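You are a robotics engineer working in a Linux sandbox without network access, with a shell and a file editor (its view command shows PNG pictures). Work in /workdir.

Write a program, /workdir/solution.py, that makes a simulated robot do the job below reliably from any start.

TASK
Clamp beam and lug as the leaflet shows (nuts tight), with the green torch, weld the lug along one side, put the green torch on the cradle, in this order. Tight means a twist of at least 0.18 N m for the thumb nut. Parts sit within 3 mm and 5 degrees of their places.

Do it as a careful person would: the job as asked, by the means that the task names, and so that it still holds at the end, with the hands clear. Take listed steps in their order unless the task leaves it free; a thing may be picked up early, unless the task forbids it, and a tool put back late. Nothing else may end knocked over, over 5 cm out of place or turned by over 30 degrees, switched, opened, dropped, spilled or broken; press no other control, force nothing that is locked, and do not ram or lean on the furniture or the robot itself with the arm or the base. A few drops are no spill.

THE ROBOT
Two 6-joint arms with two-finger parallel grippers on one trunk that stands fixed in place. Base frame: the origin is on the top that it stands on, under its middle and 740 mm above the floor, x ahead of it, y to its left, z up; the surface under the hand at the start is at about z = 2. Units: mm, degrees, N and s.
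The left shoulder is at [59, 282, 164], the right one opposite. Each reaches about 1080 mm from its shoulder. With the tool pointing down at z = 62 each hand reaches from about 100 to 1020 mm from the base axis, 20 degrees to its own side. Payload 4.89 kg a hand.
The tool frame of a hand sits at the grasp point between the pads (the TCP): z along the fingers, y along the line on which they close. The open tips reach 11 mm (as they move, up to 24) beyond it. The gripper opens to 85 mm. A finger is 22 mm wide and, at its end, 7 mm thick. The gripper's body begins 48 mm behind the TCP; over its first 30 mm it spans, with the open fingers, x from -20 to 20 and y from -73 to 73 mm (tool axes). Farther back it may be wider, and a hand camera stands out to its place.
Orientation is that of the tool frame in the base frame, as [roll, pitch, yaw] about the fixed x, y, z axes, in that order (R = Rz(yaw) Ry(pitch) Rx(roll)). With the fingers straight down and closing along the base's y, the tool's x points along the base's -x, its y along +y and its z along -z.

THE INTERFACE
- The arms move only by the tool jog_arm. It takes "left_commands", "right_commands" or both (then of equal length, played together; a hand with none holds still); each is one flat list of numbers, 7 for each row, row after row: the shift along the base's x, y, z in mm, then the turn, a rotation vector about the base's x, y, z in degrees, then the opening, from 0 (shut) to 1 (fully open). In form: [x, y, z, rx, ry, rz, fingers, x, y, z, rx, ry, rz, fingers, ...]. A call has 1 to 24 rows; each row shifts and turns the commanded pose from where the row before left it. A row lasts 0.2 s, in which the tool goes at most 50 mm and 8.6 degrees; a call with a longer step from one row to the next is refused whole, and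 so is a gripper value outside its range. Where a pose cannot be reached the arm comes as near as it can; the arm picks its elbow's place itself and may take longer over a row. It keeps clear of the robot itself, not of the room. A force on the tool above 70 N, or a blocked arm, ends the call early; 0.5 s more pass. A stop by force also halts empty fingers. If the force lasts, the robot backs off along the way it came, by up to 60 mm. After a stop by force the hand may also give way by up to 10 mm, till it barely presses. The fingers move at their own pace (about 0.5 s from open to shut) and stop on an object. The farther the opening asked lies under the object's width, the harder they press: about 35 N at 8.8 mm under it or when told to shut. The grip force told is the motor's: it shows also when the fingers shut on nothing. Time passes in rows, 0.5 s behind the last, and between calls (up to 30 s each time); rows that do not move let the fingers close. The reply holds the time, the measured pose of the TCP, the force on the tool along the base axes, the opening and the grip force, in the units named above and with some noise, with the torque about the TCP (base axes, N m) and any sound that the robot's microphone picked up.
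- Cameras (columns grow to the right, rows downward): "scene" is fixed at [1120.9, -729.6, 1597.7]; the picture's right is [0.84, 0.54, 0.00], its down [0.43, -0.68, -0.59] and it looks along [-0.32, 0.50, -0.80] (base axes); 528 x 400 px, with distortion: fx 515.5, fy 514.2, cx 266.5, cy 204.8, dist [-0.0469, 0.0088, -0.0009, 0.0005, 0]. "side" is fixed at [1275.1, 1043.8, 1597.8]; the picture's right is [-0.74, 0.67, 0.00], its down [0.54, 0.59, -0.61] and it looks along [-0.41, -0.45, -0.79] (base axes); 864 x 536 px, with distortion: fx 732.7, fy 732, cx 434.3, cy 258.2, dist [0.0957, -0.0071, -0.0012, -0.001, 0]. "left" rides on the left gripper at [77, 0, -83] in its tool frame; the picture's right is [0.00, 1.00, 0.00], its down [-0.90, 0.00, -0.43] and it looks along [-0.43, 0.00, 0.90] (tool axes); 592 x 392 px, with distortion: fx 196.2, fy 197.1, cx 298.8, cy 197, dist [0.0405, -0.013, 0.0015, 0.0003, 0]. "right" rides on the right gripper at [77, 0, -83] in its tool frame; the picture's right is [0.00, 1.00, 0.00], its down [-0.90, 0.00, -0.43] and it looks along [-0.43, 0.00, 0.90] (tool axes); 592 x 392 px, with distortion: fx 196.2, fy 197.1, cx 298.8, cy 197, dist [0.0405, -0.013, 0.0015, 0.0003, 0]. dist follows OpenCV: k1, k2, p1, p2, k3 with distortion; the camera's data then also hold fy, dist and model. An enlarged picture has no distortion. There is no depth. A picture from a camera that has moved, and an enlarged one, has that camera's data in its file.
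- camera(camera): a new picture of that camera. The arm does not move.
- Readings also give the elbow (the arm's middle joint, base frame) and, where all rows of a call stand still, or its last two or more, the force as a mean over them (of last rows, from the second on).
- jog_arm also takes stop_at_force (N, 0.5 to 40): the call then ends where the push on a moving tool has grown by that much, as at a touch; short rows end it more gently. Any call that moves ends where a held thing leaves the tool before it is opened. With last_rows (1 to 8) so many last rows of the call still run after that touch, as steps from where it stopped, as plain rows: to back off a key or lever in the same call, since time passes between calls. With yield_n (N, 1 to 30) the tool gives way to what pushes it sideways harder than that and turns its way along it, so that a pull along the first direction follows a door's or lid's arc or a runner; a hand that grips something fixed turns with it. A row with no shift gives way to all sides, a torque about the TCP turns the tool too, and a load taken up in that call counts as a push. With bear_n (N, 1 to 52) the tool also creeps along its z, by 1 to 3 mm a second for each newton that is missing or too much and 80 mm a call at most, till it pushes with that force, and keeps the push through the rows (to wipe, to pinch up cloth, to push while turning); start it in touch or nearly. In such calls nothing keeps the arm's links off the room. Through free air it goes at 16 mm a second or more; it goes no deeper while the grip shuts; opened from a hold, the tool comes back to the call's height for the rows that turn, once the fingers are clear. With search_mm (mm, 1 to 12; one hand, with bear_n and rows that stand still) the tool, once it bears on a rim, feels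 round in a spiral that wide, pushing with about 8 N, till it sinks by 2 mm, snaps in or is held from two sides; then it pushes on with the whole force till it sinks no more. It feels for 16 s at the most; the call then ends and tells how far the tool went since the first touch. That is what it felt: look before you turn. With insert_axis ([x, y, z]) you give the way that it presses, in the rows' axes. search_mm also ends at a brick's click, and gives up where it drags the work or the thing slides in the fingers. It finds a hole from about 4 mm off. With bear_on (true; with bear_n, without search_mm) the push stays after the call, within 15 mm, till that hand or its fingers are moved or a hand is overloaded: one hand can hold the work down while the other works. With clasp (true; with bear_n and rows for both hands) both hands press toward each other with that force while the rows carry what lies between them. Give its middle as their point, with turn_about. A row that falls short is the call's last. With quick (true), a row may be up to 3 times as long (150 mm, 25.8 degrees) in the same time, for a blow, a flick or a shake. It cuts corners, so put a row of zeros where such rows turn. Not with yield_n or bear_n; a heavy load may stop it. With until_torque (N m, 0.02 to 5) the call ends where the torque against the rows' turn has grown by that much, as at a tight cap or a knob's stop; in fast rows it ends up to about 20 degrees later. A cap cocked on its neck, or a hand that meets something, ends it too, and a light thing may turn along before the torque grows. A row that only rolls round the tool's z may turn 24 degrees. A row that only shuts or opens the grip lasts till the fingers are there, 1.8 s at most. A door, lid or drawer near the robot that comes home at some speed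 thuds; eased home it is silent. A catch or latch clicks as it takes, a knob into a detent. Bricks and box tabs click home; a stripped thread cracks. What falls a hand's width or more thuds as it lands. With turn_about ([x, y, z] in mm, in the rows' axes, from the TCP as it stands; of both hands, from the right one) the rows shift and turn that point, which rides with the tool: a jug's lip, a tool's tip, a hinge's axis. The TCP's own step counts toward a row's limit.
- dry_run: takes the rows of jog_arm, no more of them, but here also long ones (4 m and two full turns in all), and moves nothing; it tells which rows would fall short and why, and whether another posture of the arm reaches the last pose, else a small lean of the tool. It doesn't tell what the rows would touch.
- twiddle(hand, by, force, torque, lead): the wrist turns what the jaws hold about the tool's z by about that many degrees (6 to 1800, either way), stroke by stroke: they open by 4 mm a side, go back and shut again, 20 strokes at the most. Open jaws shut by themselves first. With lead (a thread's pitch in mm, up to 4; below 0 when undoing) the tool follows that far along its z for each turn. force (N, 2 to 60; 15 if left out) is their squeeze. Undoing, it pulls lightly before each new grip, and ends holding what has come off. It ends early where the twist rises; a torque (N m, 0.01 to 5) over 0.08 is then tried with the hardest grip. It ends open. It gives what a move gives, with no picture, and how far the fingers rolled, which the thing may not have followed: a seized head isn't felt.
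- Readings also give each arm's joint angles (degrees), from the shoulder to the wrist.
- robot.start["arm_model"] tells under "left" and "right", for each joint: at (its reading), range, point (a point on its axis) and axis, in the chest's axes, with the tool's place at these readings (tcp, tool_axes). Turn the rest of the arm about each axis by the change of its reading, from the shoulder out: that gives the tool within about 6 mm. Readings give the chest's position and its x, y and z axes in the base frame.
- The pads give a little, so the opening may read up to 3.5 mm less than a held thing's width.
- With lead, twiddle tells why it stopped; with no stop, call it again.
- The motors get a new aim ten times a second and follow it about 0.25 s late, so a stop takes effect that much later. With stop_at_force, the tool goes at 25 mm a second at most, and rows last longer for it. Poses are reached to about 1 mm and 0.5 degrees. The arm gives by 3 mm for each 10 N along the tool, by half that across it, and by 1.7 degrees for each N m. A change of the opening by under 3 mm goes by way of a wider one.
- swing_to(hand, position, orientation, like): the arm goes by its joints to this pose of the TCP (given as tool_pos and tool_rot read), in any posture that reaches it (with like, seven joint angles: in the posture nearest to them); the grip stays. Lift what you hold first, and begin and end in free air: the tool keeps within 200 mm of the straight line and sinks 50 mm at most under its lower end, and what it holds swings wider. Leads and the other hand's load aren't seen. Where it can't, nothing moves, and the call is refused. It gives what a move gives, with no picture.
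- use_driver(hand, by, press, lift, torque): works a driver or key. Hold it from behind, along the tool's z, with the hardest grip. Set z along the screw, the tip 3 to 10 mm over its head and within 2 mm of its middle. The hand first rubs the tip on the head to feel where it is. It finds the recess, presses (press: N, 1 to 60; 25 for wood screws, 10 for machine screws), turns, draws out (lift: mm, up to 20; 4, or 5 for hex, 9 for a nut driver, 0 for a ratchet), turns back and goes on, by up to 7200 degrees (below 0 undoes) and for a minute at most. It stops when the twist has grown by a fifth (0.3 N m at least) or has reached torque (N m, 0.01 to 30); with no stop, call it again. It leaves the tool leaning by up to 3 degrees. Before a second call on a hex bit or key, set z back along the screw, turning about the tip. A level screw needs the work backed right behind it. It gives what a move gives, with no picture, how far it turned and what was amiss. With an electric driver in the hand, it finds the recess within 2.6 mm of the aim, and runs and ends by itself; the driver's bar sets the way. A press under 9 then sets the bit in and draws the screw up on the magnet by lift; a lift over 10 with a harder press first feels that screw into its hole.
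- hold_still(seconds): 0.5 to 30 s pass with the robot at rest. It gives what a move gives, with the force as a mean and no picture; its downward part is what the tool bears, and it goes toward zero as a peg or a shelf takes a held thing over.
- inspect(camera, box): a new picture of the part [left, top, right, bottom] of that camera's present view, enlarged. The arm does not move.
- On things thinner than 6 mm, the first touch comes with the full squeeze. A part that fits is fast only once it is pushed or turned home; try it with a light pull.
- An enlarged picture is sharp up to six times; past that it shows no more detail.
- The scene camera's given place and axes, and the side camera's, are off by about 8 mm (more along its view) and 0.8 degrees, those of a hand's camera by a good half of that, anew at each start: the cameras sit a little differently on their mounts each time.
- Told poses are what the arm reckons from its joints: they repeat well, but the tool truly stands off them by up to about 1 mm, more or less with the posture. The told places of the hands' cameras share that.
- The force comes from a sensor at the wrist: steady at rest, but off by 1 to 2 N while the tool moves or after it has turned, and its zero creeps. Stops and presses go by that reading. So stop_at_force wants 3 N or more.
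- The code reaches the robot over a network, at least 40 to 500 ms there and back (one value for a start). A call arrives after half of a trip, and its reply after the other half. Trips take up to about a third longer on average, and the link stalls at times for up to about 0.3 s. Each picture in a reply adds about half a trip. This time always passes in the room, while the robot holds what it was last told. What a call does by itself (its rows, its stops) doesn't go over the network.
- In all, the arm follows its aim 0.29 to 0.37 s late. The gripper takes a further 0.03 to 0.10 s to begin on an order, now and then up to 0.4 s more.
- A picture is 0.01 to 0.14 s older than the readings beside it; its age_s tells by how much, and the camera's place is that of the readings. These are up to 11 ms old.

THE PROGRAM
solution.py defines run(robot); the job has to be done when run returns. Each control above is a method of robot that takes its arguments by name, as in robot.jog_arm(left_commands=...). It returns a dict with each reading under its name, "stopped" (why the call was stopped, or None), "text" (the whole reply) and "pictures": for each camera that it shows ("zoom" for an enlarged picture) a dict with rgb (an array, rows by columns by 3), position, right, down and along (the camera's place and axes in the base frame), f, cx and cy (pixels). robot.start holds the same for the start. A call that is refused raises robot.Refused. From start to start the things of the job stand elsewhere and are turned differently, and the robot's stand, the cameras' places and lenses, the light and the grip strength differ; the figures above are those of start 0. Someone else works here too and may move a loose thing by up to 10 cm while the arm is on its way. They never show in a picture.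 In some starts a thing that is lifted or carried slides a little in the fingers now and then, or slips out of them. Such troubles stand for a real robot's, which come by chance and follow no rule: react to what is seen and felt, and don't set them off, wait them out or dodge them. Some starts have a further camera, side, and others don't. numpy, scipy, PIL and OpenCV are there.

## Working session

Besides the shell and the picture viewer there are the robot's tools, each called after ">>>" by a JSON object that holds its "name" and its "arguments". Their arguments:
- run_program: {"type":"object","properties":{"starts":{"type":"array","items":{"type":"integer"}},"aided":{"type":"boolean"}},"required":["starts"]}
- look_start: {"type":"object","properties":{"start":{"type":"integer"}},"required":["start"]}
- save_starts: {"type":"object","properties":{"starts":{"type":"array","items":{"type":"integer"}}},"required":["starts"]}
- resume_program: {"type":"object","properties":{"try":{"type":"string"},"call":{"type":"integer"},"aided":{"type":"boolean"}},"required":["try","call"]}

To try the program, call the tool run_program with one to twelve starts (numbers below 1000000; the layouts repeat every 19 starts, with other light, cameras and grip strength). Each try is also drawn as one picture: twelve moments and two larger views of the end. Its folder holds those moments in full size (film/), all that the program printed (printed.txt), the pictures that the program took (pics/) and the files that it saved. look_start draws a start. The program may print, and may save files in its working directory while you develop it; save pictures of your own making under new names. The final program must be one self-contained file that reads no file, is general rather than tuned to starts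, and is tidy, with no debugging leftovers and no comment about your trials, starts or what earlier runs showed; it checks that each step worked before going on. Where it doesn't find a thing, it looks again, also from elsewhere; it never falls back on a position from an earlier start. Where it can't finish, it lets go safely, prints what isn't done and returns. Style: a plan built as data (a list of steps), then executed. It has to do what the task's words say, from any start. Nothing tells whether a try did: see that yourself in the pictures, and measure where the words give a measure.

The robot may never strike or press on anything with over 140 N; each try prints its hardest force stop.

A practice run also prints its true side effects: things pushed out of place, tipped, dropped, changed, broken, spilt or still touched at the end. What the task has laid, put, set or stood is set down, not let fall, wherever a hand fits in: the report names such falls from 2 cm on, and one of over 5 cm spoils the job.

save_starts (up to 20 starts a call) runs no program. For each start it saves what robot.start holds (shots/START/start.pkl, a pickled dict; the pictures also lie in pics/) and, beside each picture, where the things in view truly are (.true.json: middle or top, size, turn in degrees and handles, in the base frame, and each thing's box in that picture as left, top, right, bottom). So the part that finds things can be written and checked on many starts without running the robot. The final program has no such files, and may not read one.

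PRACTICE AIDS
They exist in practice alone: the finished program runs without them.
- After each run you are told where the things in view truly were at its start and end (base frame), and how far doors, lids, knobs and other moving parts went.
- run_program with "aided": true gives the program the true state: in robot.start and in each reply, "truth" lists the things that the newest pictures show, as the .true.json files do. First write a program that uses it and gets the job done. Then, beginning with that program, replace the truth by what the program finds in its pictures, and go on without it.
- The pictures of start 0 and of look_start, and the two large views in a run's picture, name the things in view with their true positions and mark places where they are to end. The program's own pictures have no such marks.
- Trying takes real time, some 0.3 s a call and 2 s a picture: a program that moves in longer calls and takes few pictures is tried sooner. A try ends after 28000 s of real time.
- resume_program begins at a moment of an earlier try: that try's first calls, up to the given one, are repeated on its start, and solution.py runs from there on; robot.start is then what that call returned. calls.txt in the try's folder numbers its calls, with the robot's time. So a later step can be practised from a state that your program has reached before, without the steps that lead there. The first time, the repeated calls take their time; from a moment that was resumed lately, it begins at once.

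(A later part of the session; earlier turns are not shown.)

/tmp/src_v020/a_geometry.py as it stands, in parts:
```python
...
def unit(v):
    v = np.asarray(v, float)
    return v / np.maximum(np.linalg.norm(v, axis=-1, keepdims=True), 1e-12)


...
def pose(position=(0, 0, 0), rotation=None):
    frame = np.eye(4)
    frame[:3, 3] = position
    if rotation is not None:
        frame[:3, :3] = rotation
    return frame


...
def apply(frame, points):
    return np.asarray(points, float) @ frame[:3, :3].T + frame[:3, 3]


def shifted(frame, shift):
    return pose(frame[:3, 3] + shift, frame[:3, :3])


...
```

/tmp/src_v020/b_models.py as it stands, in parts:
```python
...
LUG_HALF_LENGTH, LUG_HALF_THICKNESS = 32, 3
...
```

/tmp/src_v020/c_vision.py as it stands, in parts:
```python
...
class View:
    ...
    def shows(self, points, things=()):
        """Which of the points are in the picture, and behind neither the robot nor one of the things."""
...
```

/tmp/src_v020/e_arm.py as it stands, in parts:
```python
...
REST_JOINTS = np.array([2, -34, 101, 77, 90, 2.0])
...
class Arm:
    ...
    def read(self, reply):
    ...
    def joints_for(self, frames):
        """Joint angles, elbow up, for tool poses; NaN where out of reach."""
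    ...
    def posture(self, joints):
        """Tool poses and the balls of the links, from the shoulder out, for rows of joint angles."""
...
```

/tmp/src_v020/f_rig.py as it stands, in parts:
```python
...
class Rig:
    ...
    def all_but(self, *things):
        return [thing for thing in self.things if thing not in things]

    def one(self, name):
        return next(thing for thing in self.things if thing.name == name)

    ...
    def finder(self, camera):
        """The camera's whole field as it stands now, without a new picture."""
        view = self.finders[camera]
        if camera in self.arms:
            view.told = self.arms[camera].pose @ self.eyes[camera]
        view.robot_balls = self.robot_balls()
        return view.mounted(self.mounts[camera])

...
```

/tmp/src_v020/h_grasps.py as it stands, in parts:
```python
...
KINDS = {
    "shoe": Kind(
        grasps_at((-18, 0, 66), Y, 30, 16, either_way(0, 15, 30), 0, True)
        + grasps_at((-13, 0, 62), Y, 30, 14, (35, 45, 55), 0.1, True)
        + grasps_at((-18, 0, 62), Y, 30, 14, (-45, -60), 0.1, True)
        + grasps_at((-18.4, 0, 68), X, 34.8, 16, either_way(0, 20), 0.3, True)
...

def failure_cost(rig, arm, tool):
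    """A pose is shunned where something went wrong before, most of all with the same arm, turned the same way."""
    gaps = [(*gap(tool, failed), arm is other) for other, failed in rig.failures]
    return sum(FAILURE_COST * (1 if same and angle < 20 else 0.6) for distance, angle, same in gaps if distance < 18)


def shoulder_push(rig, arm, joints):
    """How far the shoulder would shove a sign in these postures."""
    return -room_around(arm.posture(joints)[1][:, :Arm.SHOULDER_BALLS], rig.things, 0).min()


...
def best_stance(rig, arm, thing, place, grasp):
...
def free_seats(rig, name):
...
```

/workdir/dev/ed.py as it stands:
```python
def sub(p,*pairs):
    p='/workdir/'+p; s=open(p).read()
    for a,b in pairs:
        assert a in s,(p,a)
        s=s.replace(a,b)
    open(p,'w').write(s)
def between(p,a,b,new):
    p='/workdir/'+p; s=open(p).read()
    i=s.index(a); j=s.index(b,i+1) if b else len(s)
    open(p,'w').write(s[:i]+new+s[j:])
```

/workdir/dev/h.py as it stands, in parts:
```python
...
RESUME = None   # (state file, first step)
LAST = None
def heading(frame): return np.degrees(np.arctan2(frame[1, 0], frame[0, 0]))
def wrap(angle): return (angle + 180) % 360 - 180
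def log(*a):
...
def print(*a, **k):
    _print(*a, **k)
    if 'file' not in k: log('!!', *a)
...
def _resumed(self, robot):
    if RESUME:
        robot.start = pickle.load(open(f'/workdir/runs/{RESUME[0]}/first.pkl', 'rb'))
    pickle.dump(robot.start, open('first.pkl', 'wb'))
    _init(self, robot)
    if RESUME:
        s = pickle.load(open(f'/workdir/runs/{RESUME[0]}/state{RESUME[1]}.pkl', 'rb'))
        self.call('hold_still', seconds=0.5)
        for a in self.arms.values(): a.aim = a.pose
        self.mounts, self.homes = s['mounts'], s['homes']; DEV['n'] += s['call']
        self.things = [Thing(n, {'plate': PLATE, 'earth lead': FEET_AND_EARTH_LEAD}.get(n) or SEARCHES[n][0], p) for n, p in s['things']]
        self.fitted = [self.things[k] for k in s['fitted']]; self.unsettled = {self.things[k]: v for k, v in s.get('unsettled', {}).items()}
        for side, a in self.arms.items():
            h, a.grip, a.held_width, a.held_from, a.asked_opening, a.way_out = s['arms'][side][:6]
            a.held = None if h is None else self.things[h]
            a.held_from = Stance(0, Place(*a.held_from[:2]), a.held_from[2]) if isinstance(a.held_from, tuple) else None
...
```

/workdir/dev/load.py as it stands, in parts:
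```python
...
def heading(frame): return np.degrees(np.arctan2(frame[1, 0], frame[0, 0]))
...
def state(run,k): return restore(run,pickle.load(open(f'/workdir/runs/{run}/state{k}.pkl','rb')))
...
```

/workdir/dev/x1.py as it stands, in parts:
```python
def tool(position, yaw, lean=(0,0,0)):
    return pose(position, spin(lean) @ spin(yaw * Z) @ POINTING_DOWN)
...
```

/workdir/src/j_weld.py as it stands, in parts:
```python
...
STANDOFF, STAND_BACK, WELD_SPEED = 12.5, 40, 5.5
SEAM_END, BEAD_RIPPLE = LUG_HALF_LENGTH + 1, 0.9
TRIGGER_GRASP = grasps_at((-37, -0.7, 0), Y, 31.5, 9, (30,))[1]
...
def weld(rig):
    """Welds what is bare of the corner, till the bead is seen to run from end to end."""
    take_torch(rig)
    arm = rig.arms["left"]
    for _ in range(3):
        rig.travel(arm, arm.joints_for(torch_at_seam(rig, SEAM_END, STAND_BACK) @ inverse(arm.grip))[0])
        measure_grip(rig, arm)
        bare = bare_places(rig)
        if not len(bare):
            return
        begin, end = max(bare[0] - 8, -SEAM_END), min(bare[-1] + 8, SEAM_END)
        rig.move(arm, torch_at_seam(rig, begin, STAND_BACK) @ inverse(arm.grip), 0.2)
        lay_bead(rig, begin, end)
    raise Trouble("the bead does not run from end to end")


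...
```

```bash
cd /workdir; python - <<'EOF'
exec(open('dev/ed.py').read())
sub('src/h_grasps.py',('''def shoulder_push(''','''def hiding_cost(rig, tool):
    """A small thing in the fingers is made out best with a fixed camera opposite the hand's own."""
    eyes = np.array([view.told[:3, 3] for camera, view in rig.finders.items() if camera not in rig.arms])
    return 0.4 * (1 + np.min(unit((eyes - tool[:3, 3]) * [1, 1, 0]) @ tool[:3, 0]))


def shoulder_push('''),
('''failure_cost(rig, arm, tool)
        if cost < best.cost:''','''failure_cost(rig, arm, tool)
        if thing.name == "nut" and place.is_seat:
            cost += hiding_cost(rig, tool)
        if cost < best.cost:'''))
EOF
cat > /tmp/n4.py <<'EOF'
exec(open('/workdir/dev/load.py').read())
import os
for run in sorted(glob.glob('/workdir/runs/020_*')):
  run=os.path.basename(run); out=[]
  for noside in (0,1):
    rig=state(run,6)
    if noside: del rig.finders['side']
    for a in rig.arms.values(): a.joints=REST_JOINTS; a.pose=a.posture(a.joints)[0][0]
    n=rig.one('nut'); a=rig.arms['left']; g=KINDS['nut'].grasps[0]
    for seat in free_seats(rig,'nut'):
        st=best_stance(rig,a,n,seat,g); n.pose=shifted(st.place.pose,8*Z); a.pose=n.pose@g.pose; a.joints=a.joints_for(a.pose)[0]; a.opening=29
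        pts=apply(n.pose,n.solid.points)
        out.append(f"yaw {heading(a.pose):.0f} q6 {a.joints[5]:.0f} "+' '.join(f"{c[:2]}{rig.finder(c).shows(pts,rig.all_but(n)).mean():.1f}" for c in rig.finders if c!='left'))
  print(run[-2:],*out,sep=' | ')
EOF
python /tmp/n4.py; sed -n '/^STEP 6/,/^STEP 7/p' runs/020_start84/log.txt | grep -v -E "measure/measure" | cut -c1-175 | head -18
```

```text
76 | yaw 130 q6 -31 sc1.0 ri0.2 si1.0 | yaw 130 q6 -61 sc0.8 ri0.4 si0.8 | yaw 130 q6 -31 sc1.0 ri0.2 | yaw 130 q6 -61 sc0.8 ri0.4
77 | yaw 130 q6 -31 sc0.2 ri0.1 si1.0 | yaw -140 q6 29 sc0.9 ri0.7 si0.1 | yaw -140 q6 59 sc1.0 ri0.9 | yaw -140 q6 29 sc0.9 ri0.7
78 | yaw 130 q6 -21 sc0.8 ri0.1 si0.2 | yaw 130 q6 -48 sc0.8 ri0.4 si0.2 | yaw 130 q6 -21 sc0.8 ri0.1 | yaw 130 q6 -48 sc0.8 ri0.4
79 | yaw 150 q6 -11 sc0.8 ri0.0 si0.2 | yaw 150 q6 -42 sc1.0 ri0.2 si0.2 | yaw 150 q6 -11 sc0.8 ri0.0 | yaw 150 q6 -42 sc1.0 ri0.2
81 | yaw 130 q6 -31 sc0.8 ri0.2 si0.3 | yaw -130 q6 39 sc0.2 ri0.8 si0.9 | yaw 130 q6 -31 sc0.8 ri0.2 | yaw 130 q6 -61 sc0.8 ri0.5
82 | yaw 130 q6 -31 sc1.0 ri0.2 si0.2 | yaw -140 q6 29 sc0.1 ri0.4 si0.9 | yaw 130 q6 -31 sc1.0 ri0.2 | yaw 130 q6 -61 sc0.8 ri0.4
83 | yaw 140 q6 -16 sc0.9 ri0.1 si0.2 | yaw -130 q6 45 sc0.2 ri0.9 si0.9 | yaw 140 q6 -16 sc0.9 ri0.1 | yaw 140 q6 -45 sc0.8 ri0.3
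84 | yaw 120 q6 -41 sc1.0 ri0.3 si0.3 | yaw -130 q6 39 sc0.4 ri0.6 si0.9 | yaw 120 q6 -41 sc1.0 ri0.3 | yaw 120 q6 -71 sc0.9 ri0.5
85 | yaw 130 q6 -31 sc0.1 ri0.2 si0.9 | yaw -150 q6 19 sc0.9 ri0.7 si0.0 | yaw -140 q6 59 sc0.8 ri0.8 | yaw -150 q6 19 sc0.9 ri0.7
89 | yaw 110 q6 -46 sc0.9 ri0.5 si0.9 | yaw 110 q6 -75 sc0.8 ri0.7 si0.8 | yaw 110 q6 -46 sc0.9 ri0.5 | yaw 110 q6 -75 sc0.8 ri0.7
90 | yaw 140 q6 -21 sc1.0 ri0.2 si0.8 | yaw 130 q6 -61 sc1.0 ri0.2 si0.7 | yaw 140 q6 -21 sc1.0 ri0.2 | yaw 130 q6 -61 sc1.0 ri0.2
93 | yaw 150 q6 -6 sc0.8 ri0.1 si0.8 | yaw 140 q6 -45 sc0.6 ri0.2 si1.0 | yaw 130 q6 -26 sc0.8 ri0.2 | yaw 130 q6 -55 sc1.0 ri0.4
STEP 6 screw the first nut tight (call 491, 1095s)
  492 757.4s park/travel l [319.2 276.6 448.4] e[0.6 -0.2 -0.1] F[-0.5 -1.8 0.7] T[0.22 -0.04 0.0] o85.3 g0.0
 find card True 6 views [201.1 330.    0. ] h3.4 t0.0 0.82/978 0s
 B57 leaflet 0.74/1360 beam 0.64/1103 nut 0.83/312 nut 0.88/304 lug 0.67/504 torch 0.61/1653 shoe 0.71/1089 shoe 0.74/1345 strap 0.74/1911 strap 0.74/1714 card 0.83/978
 PLAN nut [677. 416.   9.] left w29  to [490.  130.2 147. ] h-20.0 t0.0 cost 0.5 (0.5 0.0) lean 0 0 3s
  499 764.8s take/set_fingers l [319.3 276.6 448.3] e[0.6 -0.2 -0.2] F[-0.2 -2.2 0.1] T[0.29 -0.02 0.0] o47.3 g0.1
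  500 768.8s take/travel l [676.8 416.1 98.8] e[-0.1 -0.3 -0.0] F[-0.8 -1.8 0.9] T[0.22 -0.09 -0.05] o47.3 g0.1
 M58 nut True [676.9 416.7   0.2] h7.4 t0.0 moved [-0.02  0.27  0.22] [ 0.  0. -0.] sc 0.61/77 ri 0.62/80 le 0.72/73 si 0.73/75
  506 774.0s take/move l [676.8 417.1 99.0] e[-0.1 0.4 -0.1] F[-0.3 -2.1 1.2] T[0.26 -0.03 -0.06] o47.3 g0.1
  508 780.1s take/feel_to l [676.5 416.6 28.9] e[-0.4 -0.1 -0.2] F[-0.5 0.2 0.2] T[-0.01 -0.07 0.02] o47.3 g0.1
  509 781.5s take/set_fingers l [676.4 416.4 28.8] e[-0.4 -0.3 -0.2] F[0.0 0.2 -0.2] T[-0.04 0.0 0.0] o0.0 g25.6
!! screw the first nut tight: the fingers missed the nut
  510 782.8s free_hands/set_fingers l [676.4 416.4 28.8] e[-0.4 -0.3 -0.2] F[0.0 0.3 0.3] T[-0.05 0.0 -0.01] o11.9 g0.1
  511 785.5s free_hands/withdraw l [676.8 417.3 98.8] e[0.0 0.2 -0.2] F[0.0 0.1 -0.9] T[-0.03 0.0 0.01] o11.9 g0.0
  512 789.5s park/travel l [318.2 277.1 448.5] e[-0.4 0.3 -0.0] F[-0.5 0.3 -0.3] T[-0.03 -0.08 0.0] o11.9 g0.2
 find card True 6 views [210.3 330.4   0. ] h5.7 t0.0 0.82/1000 0s
 find nut True 10 views [649.2 505.2   0. ] h34.6 t0.0 0.81/619 1s
 B59 leaflet 0.74/1350 beam 0.66/1103 nut 0.81/312 lug 0.69/504 torch 0.60/1653 shoe 0.70/1089 shoe 0.74/1345 strap 0.74/1911 strap 0.74/1714 card 0.83/1000 nut 0.80/311
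```

```bash
cd /workdir; sed -n '/^STEP 7/,/^STEP 9/p' runs/020_start93/log.txt | grep -E "PLAN|^!!|find (nut|lug)|left the tool|take/set_fingers.*o[0-9]\.|take/set_fingers.*o2[0-9]|push/|STEP" | cut -c1-170
```

```text
STEP 7 screw the second nut tight (call 491, 1163s)
 PLAN nut SHOVE [463. 499.   9.]
  499 805.0s push/set_fingers l [318.8 276.7 448.5] e[0.1 -0.1 0.0] F[-0.1 1.0 -0.9] T[-0.13 -0.05 -0.07] o6.4 g0.1
  500 808.9s push/travel l [476.6 599.1 64.5] e[-0.0 -0.2 -0.0] F[-2.2 -0.8 0.4] T[0.18 -0.18 0.18] o6.4 g0.1
  502 814.7s push/feel_to l [460.1 540.2 30.0] e[-0.9 -0.5 0.5] F[0.2 0.1 -0.1] T[0.0 0.02 -0.02] o6.4 g0.0
  504 817.4s push/feel_to l [462.1 533.4 30.1] e[-0.7 -0.5 0.6] F[-0.6 -0.2 -0.1] T[0.0 -0.01 0.07] o6.4 g0.2
  506 821.1s push/feel_to l [467.8 512.5 29.7] e[-0.7 -0.2 0.2] F[0.1 0.3 0.1] T[-0.02 -0.02 -0.02] o6.4 g0.1
  507 823.7s push/withdraw l [482.2 574.8 65.5] e[-0.1 -0.3 1.0] F[0.4 0.0 -0.4] T[-0.02 0.01 -0.07] o6.4 g0.0
 find nut True 10 views [462.1 480.5   0. ] h8.6 t0.0 0.81/627 1s
 PLAN nut [462. 480.   9.] left w29 STOP to [660.4 369.8   0. ] h10.0 t0.0 cost 13.0 (5.8 2.2) lean 35 35 17s
  528 867.6s take/set_fingers l [465.2 476.4 29.0] e[-0.7 0.2 0.6] F[-0.1 0.4 0.1] T[-0.08 0.0 0.03] o28.4 g36.8
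 find nut True 10 views [660.5 370.    0. ] h-18.2 t0.3 0.89/716 0s
 PLAN nut [661. 370.   9.] left w29  to [490.4 319.8 147. ] h-0.0 t0.0 cost 0.5 (0.5 0.0) lean 0 0 1s
  574 920.4s take/set_fingers l [660.5 369.3 28.7] e[0.0 -0.4 -0.3] F[0.6 0.2 0.2] T[-0.02 0.09 0.0] o28.4 g37.1
  580 928.1s lower/travel l [501.9 322.7 203.2] e[11.5 2.6 -4.8] F[0.7 1.1 0.1] T[-0.14 0.11 -0.03] o0.0 g26.1 stopped in row 9 (left hand): the held thing left the tool;
!! screw the second nut tight: the nut slipped out of the fingers
 find nut True 10 views [721.5 319.2  17. ] h-168.7 t180.0 0.74/834 3s
 PLAN nut [721. 319.   9.] left w29 STOP to [559.3  43.8  56.1] h-131.5 t90.0 cost 23.9 (2.9 4.3) lean 45 45 92s
  604 982.5s take/set_fingers l [730.0 329.2 26.3] e[-0.1 1.0 0.8] F[0.1 0.7 -0.1] T[-0.05 0.04 0.03] o28.4 g36.7
 find nut True 10 views [558.1  41.5  49.5] h165.5 t63.6 0.63/738 7s
 PLAN nut [563.  47.  53.] left w29 STOP to [660.4 284.8   0. ] h110.0 t0.0 cost 10.2 (2.8 2.3) lean 19 45 22s
  653 1066.4s take/set_fingers l [571.1 57.1 69.4] e[-0.6 -0.0 -0.6] F[0.5 0.5 -0.1] T[-0.02 0.03 -0.01] o28.4 g36.4
  661 1079.3s lower/travel l [651.8 250.2 153.8] e[-6.3 -42.3 93.9] F[-3.4 -0.9 -3.1] T[-0.25 -0.56 0.29] o0.0 g29.7 heard: thud stopped in row 10 (left hand): the held t
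!! screw the second nut tight: the nut slipped out of the fingers
 find nut True 10 views [707.9 232.9  17. ] h-168.6 t180.0 0.76/622 4s
 PLAN nut [708. 233.   9.] left w29 STOP to [559.3  43.8  56.1] h-131.5 t90.0 cost 23.9 (2.9 4.3) lean 45 45 111s
  685 1134.5s take/set_fingers l [718.9 240.4 24.8] e[0.5 0.4 -0.4] F[0.3 0.2 0.4] T[0.01 0.01 -0.01] o28.4 g37.1
 find nut True 10 views [556.9  41.8  50.1] h144.9 t65.4 0.62/724 9s
 PLAN nut [562.  47.  54.] left w29 STOP to [660.4 369.8   0. ] h160.0 t0.0 cost 11.0 (2.1 1.9) lean 31 35 24s
  729 1216.9s take/set_fingers l [571.7 57.5 71.9] e[-0.1 -0.1 0.5] F[-0.2 0.6 0.3] T[0.06 -0.01 -0.04] o28.8 g37.2
  736 1228.1s lower/travel l [652.2 371.0 158.4] e[1.8 -3.1 96.5] F[-2.4 0.6 -3.7] T[-0.25 -0.67 -0.05] o0.0 g29.8 heard: thud stopped in row 21 (left hand): the held thi
!! screw the second nut tight: the nut slipped out of the fingers
 find nut True 10 views [621.9 277.1  17. ] h-175.8 t180.0 0.69/594 5s
 PLAN nut [622. 277.   9.] left w29 STOP to [559.3  43.8  56.1] h-131.5 t90.0 cost 23.9 (2.9 4.3) lean 45 45 96s
  760 1283.3s take/set_fingers l [635.4 275.7 25.1] e[0.9 -0.1 -0.8] F[0.5 0.0 -0.2] T[-0.03 0.05 0.02] o28.0 g37.0
 find nut True 10 views [557.1  41.4  54.1] h-68.3 t81.9 0.64/776 0s
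 PLAN nut [563.  47.  55.] left w29 STOP to [660.4 369.8   0. ] h160.0 t0.0 cost 12.2 (3.2 1.9) lean 47 35 21s
  807 1360.6s take/set_fingers l [576.1 61.2 69.1] e[0.2 0.2 0.8] F[0.0 1.4 0.0] T[-0.03 -0.02 0.05] o28.0 g36.8
 find nut True 10 views [661.1 370.    0.4] h173.9 t0.4 0.85/716 0s
 PLAN nut [661. 370.   9.] left w29  to [490.4 319.8 147. ] h-0.0 t0.0 cost 0.4 (0.4 0.0) lean 0 0 1s
  851 1412.5s take/set_fingers l [660.4 370.2 28.6] e[-0.4 -0.2 -0.3] F[-0.1 0.3 0.0] T[-0.02 0.03 0.0] o29.2 g36.7
STEP 8 set the lug into the forks (call 878, 2561s)
 PLAN lug [390. 459.  49.] left w6  to [490.4 199.8 132. ] h-90.0 t0.0 cost 0.6 (0.0 0.5) lean 1 0 0s
  886 1567.8s take/set_fingers l [319.4 277.2 448.0] e[0.7 0.4 -0.4] F[0.1 -0.4 -1.0] T[0.05 -0.05 0.0] o24.0 g0.1
  895 1582.3s take/set_fingers l [391.1 460.4 85.5] e[0.6 0.3 0.4] F[-0.1 -0.7 0.5] T[0.14 0.11 0.03] o6.0 g36.3
  908 1605.9s line_up/move l [490.0 210.0 296.6] e[0.5 0.1 5.5] F[-2.5 -3.4 -0.5] T[0.34 -0.47 0.08] o0.0 g28.4 stopped in row 5 (left hand): the held thing left the tool
!! set the lug into the forks: the lug slipped out of the fingers
 find lug True 10 views [488.1 199.6 132.4] h-88.8 t3.2 0.76/1378 27s
 PLAN lug [490. 200. 173.] right w6  to [490.4 199.8 132. ] h90.0 t0.0 cost 2.5 (2.0 0.5) lean 3 0 2s
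  922 1645.7s take/set_fingers r [318.7 -277.1 447.6] e[0.1 -0.1 -0.7] F[1.7 2.2 -3.5] T[-0.35 0.21 0.01] o24.4 g0.2
  932 1660.8s take/set_fingers r [492.3 199.5 208.9] e[-0.3 0.1 -0.8] F[-2.3 0.5 0.6] T[-0.07 0.09 -0.1] o6.0 g36.0
STEP 9 weld the lug along one side (call 961, 2739s)
```

```bash
cd /workdir; for r in runs/*; do ls $r/pics 2>/dev/null | grep -q "000_side" || echo -n "$r "; done; echo; ls runs/020_start76/pics | head -8; python - <<'EOF'
exec(open('dev/ed.py').read())
sub('dev/h.py',("LAST = None\n","LAST = None\nNO_SIDE = False\n"),("    pickle.dump(robot.start, open('first.pkl', 'wb'))","    if NO_SIDE: robot.start['pictures'].pop('side', None)\n    pickle.dump(robot.start, open('first.pkl', 'wb'))"))
sub('src/j_weld.py',("max(bare[0] - 8, -SEAM_END), min(bare[-1] + 8, SEAM_END)","max(bare[0] - OVERLAP, -SEAM_END), min(bare[-1] + OVERLAP, SEAM_END)"),
("SEAM_END, BEAD_RIPPLE = LUG_HALF_LENGTH + 1, 0.9","SEAM_END, OVERLAP, BEAD_RIPPLE = LUG_HALF_LENGTH + 1, 13, 0.9"))
EOF
python dev/build.py dev/h.py "NO_SIDE=True"; rm -rf /tmp/src_v021; cp -r src /tmp/src_v021
```

```text
runs/011_start6 runs/012_start6 runs/017_start62 runs/019_start74 
000_left.json
000_left.png
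000_right.json
000_right.png
000_scene.json
000_scene.png
000_side.json
000_side.png
2182 lines
```

>>> {"name": "run_program", "arguments": {"starts": [80,86,87,88,91,92,94,96,98,102,109,112]}}

```text
start 80: the program ran to its end; ended at 1147 s after 515 calls; force stops 0; side effects: none; picture: runs/021_start80/film.png
truly, at the start (base frame, mm): beam shoe middle [659.0, -260.0, 61.0], turned 174.0 degrees; forked strap middle [374.0, -47.0, 24.0], turned -72.0 degrees; beam shoe middle [671.0, -70.0, 60.0], turned -74.0 degrees; forked strap middle [396.0, -198.0, 24.0], turned -148.0 degrees; narrow beam middle [686.0, 89.0, 40.0], turned 97.0 degrees; lifting lug middle [390.0, 410.0, 49.0], turned 90.0 degrees; thumb nut middle [693.0, 439.0, 9.0], turned 23.0 degrees; thumb nut middle [648.0, 283.0, 9.0], turned -74.0 degrees; green torch middle [553.0, 482.0, 63.0], turned 115.0 degrees; cradle top [553.0, 482.0, 69.0], turned 115.0 degrees; weld card middle [191.0, 230.0, 84.0], turned 90.0 degrees; leaflet middle [184.0, -143.0, 133.0], turned 91.0 degrees; bench welder switch middle [296.0, 682.0, 188.0], turned to 90.0 degrees (shut 0.0, open 90.0)
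truly, at the end (base frame, mm): beam shoe middle [490.0, 256.0, 89.0], turned 90.0 degrees; forked strap middle [490.0, 71.0, 151.0], turned -90.0 degrees; beam shoe middle [490.0, 44.0, 89.0], turned -90.0 degrees; forked strap middle [490.0, 229.0, 151.0], turned 90.0 degrees; narrow beam middle [490.0, 150.0, 92.0], turned 90.0 degrees; lifting lug middle [490.0, 150.0, 173.0], turned -90.0 degrees; thumb nut middle [490.0, 270.0, 149.0], turned 46.0 degrees; thumb nut middle [490.0, 30.0, 149.0], turned -29.0 degrees; green torch middle [553.0, 481.0, 63.0], turned 115.0 degrees; cradle top [553.0, 482.0, 69.0], turned 115.0 degrees; leaflet middle [184.0, -143.0, 133.0], turned 91.0 degrees; weld card middle [200.0, 236.0, 84.0], turned 89.0 degrees
truly, parts that move: bench welder switch turns from 0 (shut) to 90 (open) degrees: 90 at the start, 90 to 90 on the way, 90 at the end; green torch trigger slides from 0 (shut) to 5 (open) mm: -0 at the start, -0 to 5 on the way, -0 at the end
stand the second shoe in its ringed holes: the shoe is not where it was
stand the second shoe in its ringed holes: the shoe slipped out of the fingers

start 86: the program ran to its end; ended at 941 s after 495 calls; force stops 0; side effects: none; picture: runs/021_start86/film.png
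truly, at the start (base frame, mm): beam shoe middle [693.0, -154.0, 30.0], turned -91.0 degrees; forked strap middle [351.0, 118.0, 24.0], turned -101.0 degrees; beam shoe middle [610.0, -34.0, 61.0], turned 90.0 degrees; forked strap middle [380.0, -101.0, 24.0], turned -114.0 degrees; narrow beam middle [673.0, 171.0, 40.0], turned 125.0 degrees; lifting lug middle [390.0, 510.0, 49.0], turned 90.0 degrees; thumb nut middle [474.0, 474.0, 9.0], turned 139.0 degrees; thumb nut middle [443.0, 624.0, 9.0], turned -73.0 degrees; green torch middle [553.0, 582.0, 63.0], turned 115.0 degrees; cradle top [553.0, 582.0, 69.0], turned 115.0 degrees; leaflet middle [184.0, -66.0, 133.0], turned 90.0 degrees; green torch trigger middle [551.0, 602.0, 85.0], slid to -0.0 (shut 0.0, open 5.0)
truly, at the end (base frame, mm): beam shoe middle [490.0, 356.0, 89.0], turned 90.0 degrees; forked strap middle [490.0, 329.0, 151.0], turned 90.0 degrees; beam shoe middle [490.0, 144.0, 89.0], turned -89.0 degrees; forked strap middle [490.0, 171.0, 151.0], turned -89.0 degrees; narrow beam middle [489.0, 250.0, 92.0], turned 90.0 degrees; lifting lug middle [489.0, 251.0, 173.0], turned -90.0 degrees; thumb nut middle [490.0, 130.0, 149.0], turned 121.0 degrees; thumb nut middle [490.0, 370.0, 149.0], turned -104.0 degrees; green torch middle [554.0, 582.0, 63.0], turned 115.0 degrees; cradle top [553.0, 582.0, 69.0], turned 115.0 degrees; weld card middle [201.0, 345.0, 84.0], turned 90.0 degrees; leaflet middle [184.0, -66.0, 133.0], turned 90.0 degrees
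truly, parts that move: green torch trigger slides from 0 (shut) to 5 (open) mm: -0 at the start, -0 to 5 on the way, -0 at the end; bench welder switch turns from 0 (shut) to 90 (open) degrees: 90 at the start, 90 to 90 on the way, 90 at the end

start 87: the program ran to its end; ended at 1100 s after 546 calls; force stops 0; side effects: none; picture: runs/021_start87/film.png
truly, at the start (base frame, mm): beam shoe middle [574.0, -301.0, 59.0], turned 132.0 degrees; forked strap middle [685.0, -240.0, 24.0], turned 89.0 degrees; beam shoe middle [610.0, -134.0, 61.0], turned 90.0 degrees; forked strap middle [413.0, -165.0, 29.0], turned 89.0 degrees; narrow beam middle [671.0, 19.0, 40.0], turned 96.0 degrees; lifting lug middle [390.0, 410.0, 49.0], turned 90.0 degrees; thumb nut middle [650.0, 172.0, 9.0], turned 24.0 degrees; thumb nut middle [608.0, 376.0, 9.0], turned 38.0 degrees; green torch middle [553.0, 482.0, 63.0], turned 115.0 degrees; cradle top [553.0, 482.0, 69.0], turned 115.0 degrees; weld card middle [191.0, 230.0, 84.0], turned 90.0 degrees; leaflet middle [273.0, -161.0, 133.0], turned 94.0 degrees; green torch trigger middle [551.0, 502.0, 85.0], slid to -0.0 (shut 0.0, open 5.0)
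truly, at the end (base frame, mm): beam shoe middle [490.0, 44.0, 89.0], turned -90.0 degrees; forked strap middle [489.0, 229.0, 151.0], turned 90.0 degrees; beam shoe middle [490.0, 256.0, 89.0], turned 90.0 degrees; forked strap middle [490.0, 71.0, 151.0], turned -90.0 degrees; narrow beam middle [489.0, 150.0, 92.0], turned 90.0 degrees; lifting lug middle [490.0, 150.0, 173.0], turned -90.0 degrees; thumb nut middle [490.0, 30.0, 149.0], turned 111.0 degrees; thumb nut middle [490.0, 270.0, 149.0], turned 139.0 degrees; green torch middle [554.0, 482.0, 63.0], turned 115.0 degrees; cradle top [553.0, 482.0, 69.0], turned 115.0 degrees; leaflet middle [273.0, -161.0, 133.0], turned 94.0 degrees; weld card middle [198.0, 237.0, 84.0], turned 89.0 degrees
truly, parts that move: green torch trigger slides from 0 (shut) to 5 (open) mm: -0 at the start, -0 to 5 on the way, -0 at the end; bench welder switch turns from 0 (shut) to 90 (open) degrees: 90 at the start, 90 to 90 on the way, 90 at the end

start 88: the program ran to its end; ended at 1111 s after 559 calls; force stops 0; side effects: none; picture: runs/021_start88/film.png
truly, at the start (base frame, mm): beam shoe middle [600.0, -355.0, 30.0], turned 83.0 degrees; forked strap middle [377.0, -90.0, 24.0], turned -134.0 degrees; beam shoe middle [636.0, -48.0, 30.0], turned 44.0 degrees; forked strap middle [383.0, -202.0, 24.0], turned -76.0 degrees; narrow beam middle [647.0, 173.0, 40.0], turned -80.0 degrees; lifting lug middle [390.0, 410.0, 49.0], turned 90.0 degrees; thumb nut middle [702.0, 350.0, 9.0], turned 10.0 degrees; thumb nut middle [642.0, 352.0, 9.0], turned -123.0 degrees; green torch middle [553.0, 482.0, 63.0], turned 115.0 degrees; cradle top [553.0, 482.0, 69.0], turned 115.0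 degrees; weld card middle [191.0, 230.0, 84.0], turned 90.0 degrees; leaflet middle [217.0, -201.0, 133.0], turned 90.0 degrees; bench welder switch middle [296.0, 682.0, 188.0], turned to 90.0 degrees (shut 0.0, open 90.0); green torch trigger middle [551.0, 502.0, 85.0], slid to -0.0 (shut 0.0, open 5.0)
truly, at the end (base frame, mm): beam shoe middle [490.0, 256.0, 89.0], turned 90.0 degrees; forked strap middle [490.0, 70.0, 151.0], turned -90.0 degrees; beam shoe middle [490.0, 44.0, 89.0], turned -90.0 degrees; forked strap middle [490.0, 229.0, 151.0], turned 90.0 degrees; narrow beam middle [489.0, 151.0, 92.0], turned -90.0 degrees; lifting lug middle [490.0, 150.0, 173.0], turned -90.0 degrees; thumb nut middle [490.0, 30.0, 149.0], turned 22.0 degrees; thumb nut middle [490.0, 270.0, 149.0], turned -113.0 degrees; green torch middle [553.0, 481.0, 63.0], turned 115.0 degrees; cradle top [553.0, 482.0, 69.0], turned 115.0 degrees; leaflet middle [212.0, -210.0, 133.0], turned 90.0 degrees; weld card middle [198.0, 236.0, 84.0], turned 89.0 degrees
truly, parts that move: bench welder switch turns from 0 (shut) to 90 (open) degrees: 90 at the start, 90 to 90 on the way, 90 at the end; green torch trigger slides from 0 (shut) to 5 (open) mm: -0 at the start, -0 to 5 on the way, -0 at the end
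stand the second shoe in its ringed holes: the fingers missed the shoe
stand the second shoe in its ringed holes: the fingers met something on their way to the shoe

start 91: the program ran to its end; ended at 3452 s after 1598 calls; force stops 0; side effects: none; picture: runs/021_start91/film.png
truly, at the start (base frame, mm): beam shoe middle [615.0, -190.0, 59.0], turned 131.0 degrees; forked strap middle [535.0, -44.0, 47.0], turned 90.0 degrees; beam shoe middle [640.0, 121.0, 30.0], turned -73.0 degrees; forked strap middle [387.0, -138.0, 17.0], turned 134.0 degrees; narrow beam middle [673.0, 266.0, 40.0], turned 102.0 degrees; lifting lug middle [390.0, 510.0, 49.0], turned 90.0 degrees; thumb nut middle [690.0, 457.0, 9.0], turned 83.0 degrees; thumb nut middle [584.0, 476.0, 9.0], turned 85.0 degrees; green torch middle [553.0, 582.0, 63.0], turned 115.0 degrees; cradle top [553.0, 582.0, 69.0], turned 115.0 degrees; leaflet middle [191.0, -100.0, 133.0], turned 91.0 degrees; green torch trigger middle [551.0, 602.0, 85.0], slid to -0.0 (shut 0.0, open 5.0)
truly, at the end (base frame, mm): beam shoe middle [490.0, 144.0, 89.0], turned -90.0 degrees; forked strap middle [490.0, 330.0, 151.0], turned 90.0 degrees; beam shoe middle [490.0, 356.0, 89.0], turned 89.0 degrees; forked strap middle [490.0, 171.0, 151.0], turned -90.0 degrees; narrow beam middle [489.0, 250.0, 92.0], turned 90.0 degrees; lifting lug middle [490.0, 250.0, 173.0], turned -90.0 degrees; thumb nut middle [490.0, 130.0, 149.0], turned 95.0 degrees; thumb nut middle [490.0, 370.0, 149.0], turned 87.0 degrees; green torch middle [552.0, 581.0, 63.0], turned 115.0 degrees; cradle top [553.0, 582.0, 69.0], turned 115.0 degrees; weld card middle [199.0, 333.0, 84.0], turned 90.0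 degrees; leaflet middle [191.0, -100.0, 133.0], turned 91.0 degrees
truly, parts that move: green torch trigger slides from 0 (shut) to 5 (open) mm: -0 at the start, -0 to 5 on the way, -0 at the end; bench welder switch turns from 0 (shut) to 90 (open) degrees: 90 at the start, 90 to 90 on the way, 90 at the end
weld the lug along one side: the bead does not run from end to end
weld the lug along one side: the bead does not run from end to end
weld the lug along one side: the bead does not run from end to end
weld the lug along one side: the bead does not run from end to end
weld the lug along one side: the bead does not run from end to end
weld the lug along one side: the bead does not run from end to end
weld the lug along one side: the bead does not run from end to end
weld the lug along one side: the bead does not run from end to end
Not done: weld the lug along one side; put the torch on its cradle

start 92: the program ran to its end; ended at 1041 s after 449 calls; force stops 0; side effects: none; picture: runs/021_start92/film.png
truly, at the start (base frame, mm): beam shoe middle [678.0, -107.0, 59.0], turned 170.0 degrees; forked strap middle [370.0, -31.0, 24.0], turned 42.0 degrees; beam shoe middle [641.0, -176.0, 44.0], turned 66.0 degrees; forked strap middle [353.0, 181.0, 24.0], turned -116.0 degrees; narrow beam middle [684.0, 160.0, 40.0], turned 103.0 degrees; lifting lug middle [390.0, 510.0, 49.0], turned 90.0 degrees; thumb nut middle [653.0, 463.0, 9.0], turned 138.0 degrees; thumb nut middle [638.0, 381.0, 9.0], turned 12.0 degrees; green torch middle [553.0, 582.0, 63.0], turned 115.0 degrees; cradle top [553.0, 582.0, 69.0], turned 115.0 degrees; weld card middle [191.0, 330.0, 84.0], turned 90.0 degrees; leaflet middle [190.0, -93.0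, 133.0], turned 90.0 degrees
truly, at the end (base frame, mm): beam shoe middle [490.0, 356.0, 89.0], turned 90.0 degrees; forked strap middle [490.0, 171.0, 151.0], turned -90.0 degrees; beam shoe middle [490.0, 144.0, 89.0], turned -90.0 degrees; forked strap middle [490.0, 329.0, 151.0], turned 90.0 degrees; narrow beam middle [489.0, 250.0, 92.0], turned 90.0 degrees; lifting lug middle [490.0, 250.0, 173.0], turned -90.0 degrees; thumb nut middle [490.0, 370.0, 149.0], turned 146.0 degrees; thumb nut middle [490.0, 130.0, 149.0], turned 24.0 degrees; green torch middle [553.0, 582.0, 63.0], turned 115.0 degrees; cradle top [553.0, 582.0, 69.0], turned 115.0 degrees; weld card middle [199.0, 334.0, 84.0], turned 90.0 degrees; leaflet middle [190.0, -93.0, 133.0], turned 90.0 degrees
truly, parts that move: green torch trigger slides from 0 (shut) to 5 (open) mm: -0 at the start, -0 to 5 on the way, -0 at the end; bench welder switch turns from 0 (shut) to 90 (open) degrees: 90 at the start, 90 to 90 on the way, 90 at the end
lay the beam into the shoes: the beam is not where it was

start 94: the program ran to its end; ended at 976 s after 448 calls; force stops 0; side effects: none; picture: runs/021_start94/film.png
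truly, at the start (base frame, mm): beam shoe middle [696.0, -166.0, 59.0], turned -146.0 degrees; forked strap middle [535.0, -44.0, 47.0], turned 90.0 degrees; beam shoe middle [691.0, -93.0, 55.0], turned -97.0 degrees; forked strap middle [368.0, -36.0, 24.0], turned -39.0 degrees; narrow beam middle [645.0, 125.0, 40.0], turned 83.0 degrees; lifting lug middle [390.0, 510.0, 49.0], turned 90.0 degrees; thumb nut middle [596.0, 508.0, 9.0], turned -114.0 degrees; thumb nut middle [660.0, 417.0, 9.0], turned 177.0 degrees; green torch middle [553.0, 582.0, 63.0], turned 115.0 degrees; cradle top [553.0, 582.0, 69.0], turned 115.0 degrees; weld card middle [191.0, 330.0, 84.0], turned 90.0 degrees; leaflet middle [173.0, -60.0, 133.0], turned 90.0 degrees
truly, at the end (base frame, mm): beam shoe middle [490.0, 356.0, 89.0], turned 90.0 degrees; forked strap middle [490.0, 329.0, 151.0], turned 90.0 degrees; beam shoe middle [490.0, 144.0, 89.0], turned -91.0 degrees; forked strap middle [490.0, 171.0, 151.0], turned -91.0 degrees; narrow beam middle [490.0, 251.0, 92.0], turned 90.0 degrees; lifting lug middle [491.0, 251.0, 173.0], turned -90.0 degrees; thumb nut middle [490.0, 370.0, 149.0], turned -107.0 degrees; thumb nut middle [490.0, 130.0, 149.0], turned -163.0 degrees; green torch middle [554.0, 582.0, 63.0], turned 115.0 degrees; cradle top [553.0, 582.0, 69.0], turned 115.0 degrees; weld card middle [199.0, 334.0, 84.0], turned 90.0 degrees; leaflet middle [173.0, -60.0, 133.0], turned 90.0 degrees
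truly, parts that move: green torch trigger slides from 0 (shut) to 5 (open) mm: -0 at the start, -0 to 5 on the way, -0 at the end; bench welder switch turns from 0 (shut) to 90 (open) degrees: 90 at the start, 90 to 90 on the way, 90 at the end

start 96: the program ran to its end; ended at 861 s after 434 calls; force stops 0; side effects: none; picture: runs/021_start96/film.png
truly, at the start (base frame, mm): beam shoe middle [596.0, -191.0, 59.0], turned 103.0 degrees; forked strap middle [474.0, -102.0, 47.0], turned -83.0 degrees; beam shoe middle [675.0, -179.0, 54.0], turned -176.0 degrees; forked strap middle [376.0, 45.0, 24.0], turned -29.0 degrees; narrow beam middle [644.0, 142.0, 40.0], turned 108.0 degrees; lifting lug middle [390.0, 510.0, 49.0], turned 90.0 degrees; thumb nut middle [683.0, 303.0, 9.0], turned -129.0 degrees; thumb nut middle [707.0, 404.0, 9.0], turned 6.0 degrees; green torch middle [553.0, 582.0, 63.0], turned 115.0 degrees; cradle top [553.0, 582.0, 69.0], turned 115.0 degrees; weld card middle [191.0, 330.0, 84.0], turned 90.0 degrees; leaflet middle [173.0, -66.0, 133.0], turned 85.0 degrees
truly, at the end (base frame, mm): beam shoe middle [490.0, 356.0, 89.0], turned 91.0 degrees; forked strap middle [490.0, 329.0, 151.0], turned 91.0 degrees; beam shoe middle [490.0, 144.0, 89.0], turned -91.0 degrees; forked strap middle [490.0, 171.0, 151.0], turned -91.0 degrees; narrow beam middle [489.0, 250.0, 92.0], turned 90.0 degrees; lifting lug middle [490.0, 250.0, 173.0], turned -90.0 degrees; thumb nut middle [490.0, 130.0, 149.0], turned -21.0 degrees; thumb nut middle [489.0, 370.0, 149.0], turned 98.0 degrees; green torch middle [553.0, 582.0, 63.0], turned 115.0 degrees; cradle top [553.0, 582.0, 69.0], turned 115.0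 degrees; weld card middle [198.0, 335.0, 84.0], turned 90.0 degrees; leaflet middle [173.0, -66.0, 133.0], turned 85.0 degrees
truly, parts that move: green torch trigger slides from 0 (shut) to 5 (open) mm: -0 at the start, -0 to 5 on the way, -0 at the end; bench welder switch turns from 0 (shut) to 90 (open) degrees: 90 at the start, 90 to 90 on the way, 90 at the end

start 98: the program ran to its end; ended at 1176 s after 498 calls; force stops 0; side effects: none; picture: runs/021_start98/film.png
truly, at the start (base frame, mm): beam shoe middle [610.0, -119.0, 61.0], turned 90.0 degrees; forked strap middle [395.0, -105.0, 24.0], turned -113.0 degrees; beam shoe middle [614.0, 105.0, 33.0], turned -160.0 degrees; forked strap middle [539.0, -123.0, 47.0], turned -92.0 degrees; narrow beam middle [669.0, 273.0, 40.0], turned -107.0 degrees; lifting lug middle [390.0, 510.0, 49.0], turned 90.0 degrees; thumb nut middle [695.0, 109.0, 9.0], turned 125.0 degrees; thumb nut middle [554.0, 479.0, 9.0], turned 109.0 degrees; green torch middle [553.0, 582.0, 63.0], turned 115.0 degrees; cradle top [553.0, 582.0, 69.0], turned 115.0 degrees; weld card middle [191.0, 330.0, 84.0], turned 90.0 degrees; leaflet middle [197.0, -92.0, 133.0], turned 101.0 degrees
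truly, at the end (base frame, mm): beam shoe middle [490.0, 144.0, 89.0], turned -91.0 degrees; forked strap middle [490.0, 171.0, 151.0], turned -90.0 degrees; beam shoe middle [490.0, 356.0, 89.0], turned 89.0 degrees; forked strap middle [490.0, 330.0, 151.0], turned 90.0 degrees; narrow beam middle [490.0, 250.0, 92.0], turned 90.0 degrees; lifting lug middle [490.0, 250.0, 173.0], turned -90.0 degrees; thumb nut middle [490.0, 130.0, 149.0], turned -98.0 degrees; thumb nut middle [490.0, 370.0, 149.0], turned -147.0 degrees; green torch middle [554.0, 583.0, 63.0], turned 115.0 degrees; cradle top [553.0, 582.0, 69.0], turned 115.0 degrees; weld card middle [200.0, 334.0, 84.0], turned 90.0 degrees; leaflet middle [197.0, -92.0, 133.0], turned 101.0 degrees
truly, parts that move: green torch trigger slides from 0 (shut) to 5 (open) mm: -0 at the start, -0 to 5 on the way, -0 at the end; bench welder switch turns from 0 (shut) to 90 (open) degrees: 90 at the start, 90 to 90 on the way, 90 at the end

start 102: the program ran to its end; ended at 1116 s after 560 calls; force stops 0; side effects: none; picture: runs/021_start102/film.png
truly, at the start (base frame, mm): beam shoe middle [397.0, -168.0, 30.0], turned -76.0 degrees; forked strap middle [356.0, 257.0, 24.0], turned -88.0 degrees; beam shoe middle [610.0, -84.0, 61.0], turned 90.0 degrees; forked strap middle [470.0, -94.0, 47.0], turned 90.0 degrees; narrow beam middle [663.0, 68.0, 40.0], turned 86.0 degrees; lifting lug middle [390.0, 460.0, 49.0], turned 90.0 degrees; thumb nut middle [460.0, 479.0, 9.0], turned 17.0 degrees; thumb nut middle [642.0, 347.0, 9.0], turned 116.0 degrees; green torch middle [553.0, 532.0, 63.0], turned 115.0 degrees; cradle top [553.0, 532.0, 69.0], turned 115.0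 degrees; weld card middle [191.0, 280.0, 84.0], turned 90.0 degrees; leaflet middle [180.0, -118.0, 133.0], turned 92.0 degrees; green torch trigger middle [551.0, 552.0, 85.0], slid to -0.0 (shut 0.0, open 5.0)
truly, at the end (base frame, mm): beam shoe middle [490.0, 306.0, 89.0], turned 90.0 degrees; forked strap middle [489.0, 121.0, 151.0], turned -90.0 degrees; beam shoe middle [490.0, 94.0, 89.0], turned -90.0 degrees; forked strap middle [490.0, 280.0, 151.0], turned 90.0 degrees; narrow beam middle [489.0, 200.0, 92.0], turned 90.0 degrees; lifting lug middle [490.0, 200.0, 173.0], turned -90.0 degrees; thumb nut middle [490.0, 320.0, 149.0], turned 97.0 degrees; thumb nut middle [490.0, 80.0, 149.0], turned 142.0 degrees; green torch middle [553.0, 531.0, 63.0], turned 115.0 degrees; cradle top [553.0, 532.0, 69.0], turned 115.0 degrees; leaflet middle [180.0, -118.0, 133.0], turned 92.0 degrees; weld card middle [198.0, 283.0, 84.0], turned 89.0 degrees
truly, parts that move: green torch trigger slides from 0 (shut) to 5 (open) mm: -0 at the start, -0 to 5 on the way, -0 at the end; bench welder switch turns from 0 (shut) to 90 (open) degrees: 90 at the start, 90 to 90 on the way, 90 at the end

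start 109: the program ran to its end; ended at 970 s after 459 calls; force stops 0; side effects: none; picture: runs/021_start109/film.png
truly, at the start (base frame, mm): beam shoe middle [692.0, -17.0, 59.0], turned 107.0 degrees; forked strap middle [388.0, -17.0, 24.0], turned 113.0 degrees; beam shoe middle [673.0, -78.0, 41.0], turned 153.0 degrees; forked strap middle [528.0, -27.0, 47.0], turned -9.0 degrees; narrow beam middle [657.0, 252.0, 40.0], turned 98.0 degrees; lifting lug middle [390.0, 510.0, 49.0], turned 90.0 degrees; thumb nut middle [657.0, 105.0, 9.0], turned 157.0 degrees; thumb nut middle [617.0, 464.0, 9.0], turned -177.0 degrees; green torch middle [553.0, 582.0, 63.0], turned 115.0 degrees; cradle top [553.0, 582.0, 69.0], turned 115.0 degrees; leaflet middle [208.0, -101.0, 133.0], turned 88.0 degrees; green torch trigger middle [551.0, 602.0, 85.0], slid to -0.0 (shut 0.0, open 5.0)
truly, at the end (base frame, mm): beam shoe middle [490.0, 144.0, 89.0], turned -91.0 degrees; forked strap middle [490.0, 171.0, 151.0], turned -90.0 degrees; beam shoe middle [490.0, 356.0, 89.0], turned 90.0 degrees; forked strap middle [489.0, 328.0, 151.0], turned 90.0 degrees; narrow beam middle [489.0, 250.0, 92.0], turned 90.0 degrees; lifting lug middle [490.0, 250.0, 173.0], turned -90.0 degrees; thumb nut middle [489.0, 130.0, 149.0], turned -176.0 degrees; thumb nut middle [490.0, 370.0, 149.0], turned -180.0 degrees; green torch middle [553.0, 582.0, 63.0], turned 115.0 degrees; cradle top [553.0, 582.0, 69.0], turned 115.0 degrees; leaflet middle [208.0, -101.0, 133.0], turned 88.0 degrees; weld card middle [199.0, 334.0, 84.0], turned 90.0 degrees
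truly, parts that move: green torch trigger slides from 0 (shut) to 5 (open) mm: -0 at the start, -0 to 5 on the way, -0 at the end; bench welder switch turns from 0 (shut) to 90 (open) degrees: 90 at the start, 90 to 90 on the way, 90 at the end
screw the second nut tight: the fingers missed the nut

start 112: the program ran to its end; ended at 1264 s after 640 calls; force stops 0; side effects: none; picture: runs/021_start112/film.png
truly, at the start (base frame, mm): beam shoe middle [723.0, -21.0, 30.0], turned 178.0 degrees; forked strap middle [693.0, -148.0, 24.0], turned -104.0 degrees; beam shoe middle [610.0, -84.0, 61.0], turned 90.0 degrees; forked strap middle [389.0, -153.0, 24.0], turned 69.0 degrees; narrow beam middle [684.0, 197.0, 40.0], turned 110.0 degrees; lifting lug middle [390.0, 460.0, 49.0], turned 90.0 degrees; thumb nut middle [659.0, 354.0, 9.0], turned 34.0 degrees; thumb nut middle [462.0, 500.0, 9.0], turned 179.0 degrees; green torch middle [553.0, 532.0, 63.0], turned 115.0 degrees; cradle top [553.0, 532.0, 69.0], turned 115.0 degrees; weld card middle [191.0, 280.0, 84.0], turned 90.0 degrees; leaflet middle [189.0, -130.0, 133.0], turned 96.0 degrees
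truly, at the end (base frame, mm): beam shoe middle [490.0, 306.0, 89.0], turned 90.0 degrees; forked strap middle [490.0, 280.0, 151.0], turned 89.0 degrees; beam shoe middle [490.0, 94.0, 89.0], turned -91.0 degrees; forked strap middle [490.0, 121.0, 151.0], turned -91.0 degrees; narrow beam middle [489.0, 200.0, 92.0], turned 90.0 degrees; lifting lug middle [490.0, 199.0, 173.0], turned -89.0 degrees; thumb nut middle [490.0, 80.0, 149.0], turned 155.0 degrees; thumb nut middle [490.0, 320.0, 149.0], turned -3.0 degrees; green torch middle [553.0, 532.0, 63.0], turned 115.0 degrees; cradle top [553.0, 532.0, 69.0], turned 115.0 degrees; leaflet middle [189.0, -130.0, 133.0], turned 96.0 degrees; weld card middle [200.0, 277.0, 84.0], turned 90.0 degrees
truly, parts that move: green torch trigger slides from 0 (shut) to 5 (open) mm: -0 at the start, -0 to 5 on the way, -0 at the end; bench welder switch turns from 0 (shut) to 90 (open) degrees: 90 at the start, 90 to 90 on the way, 90 at the end
```

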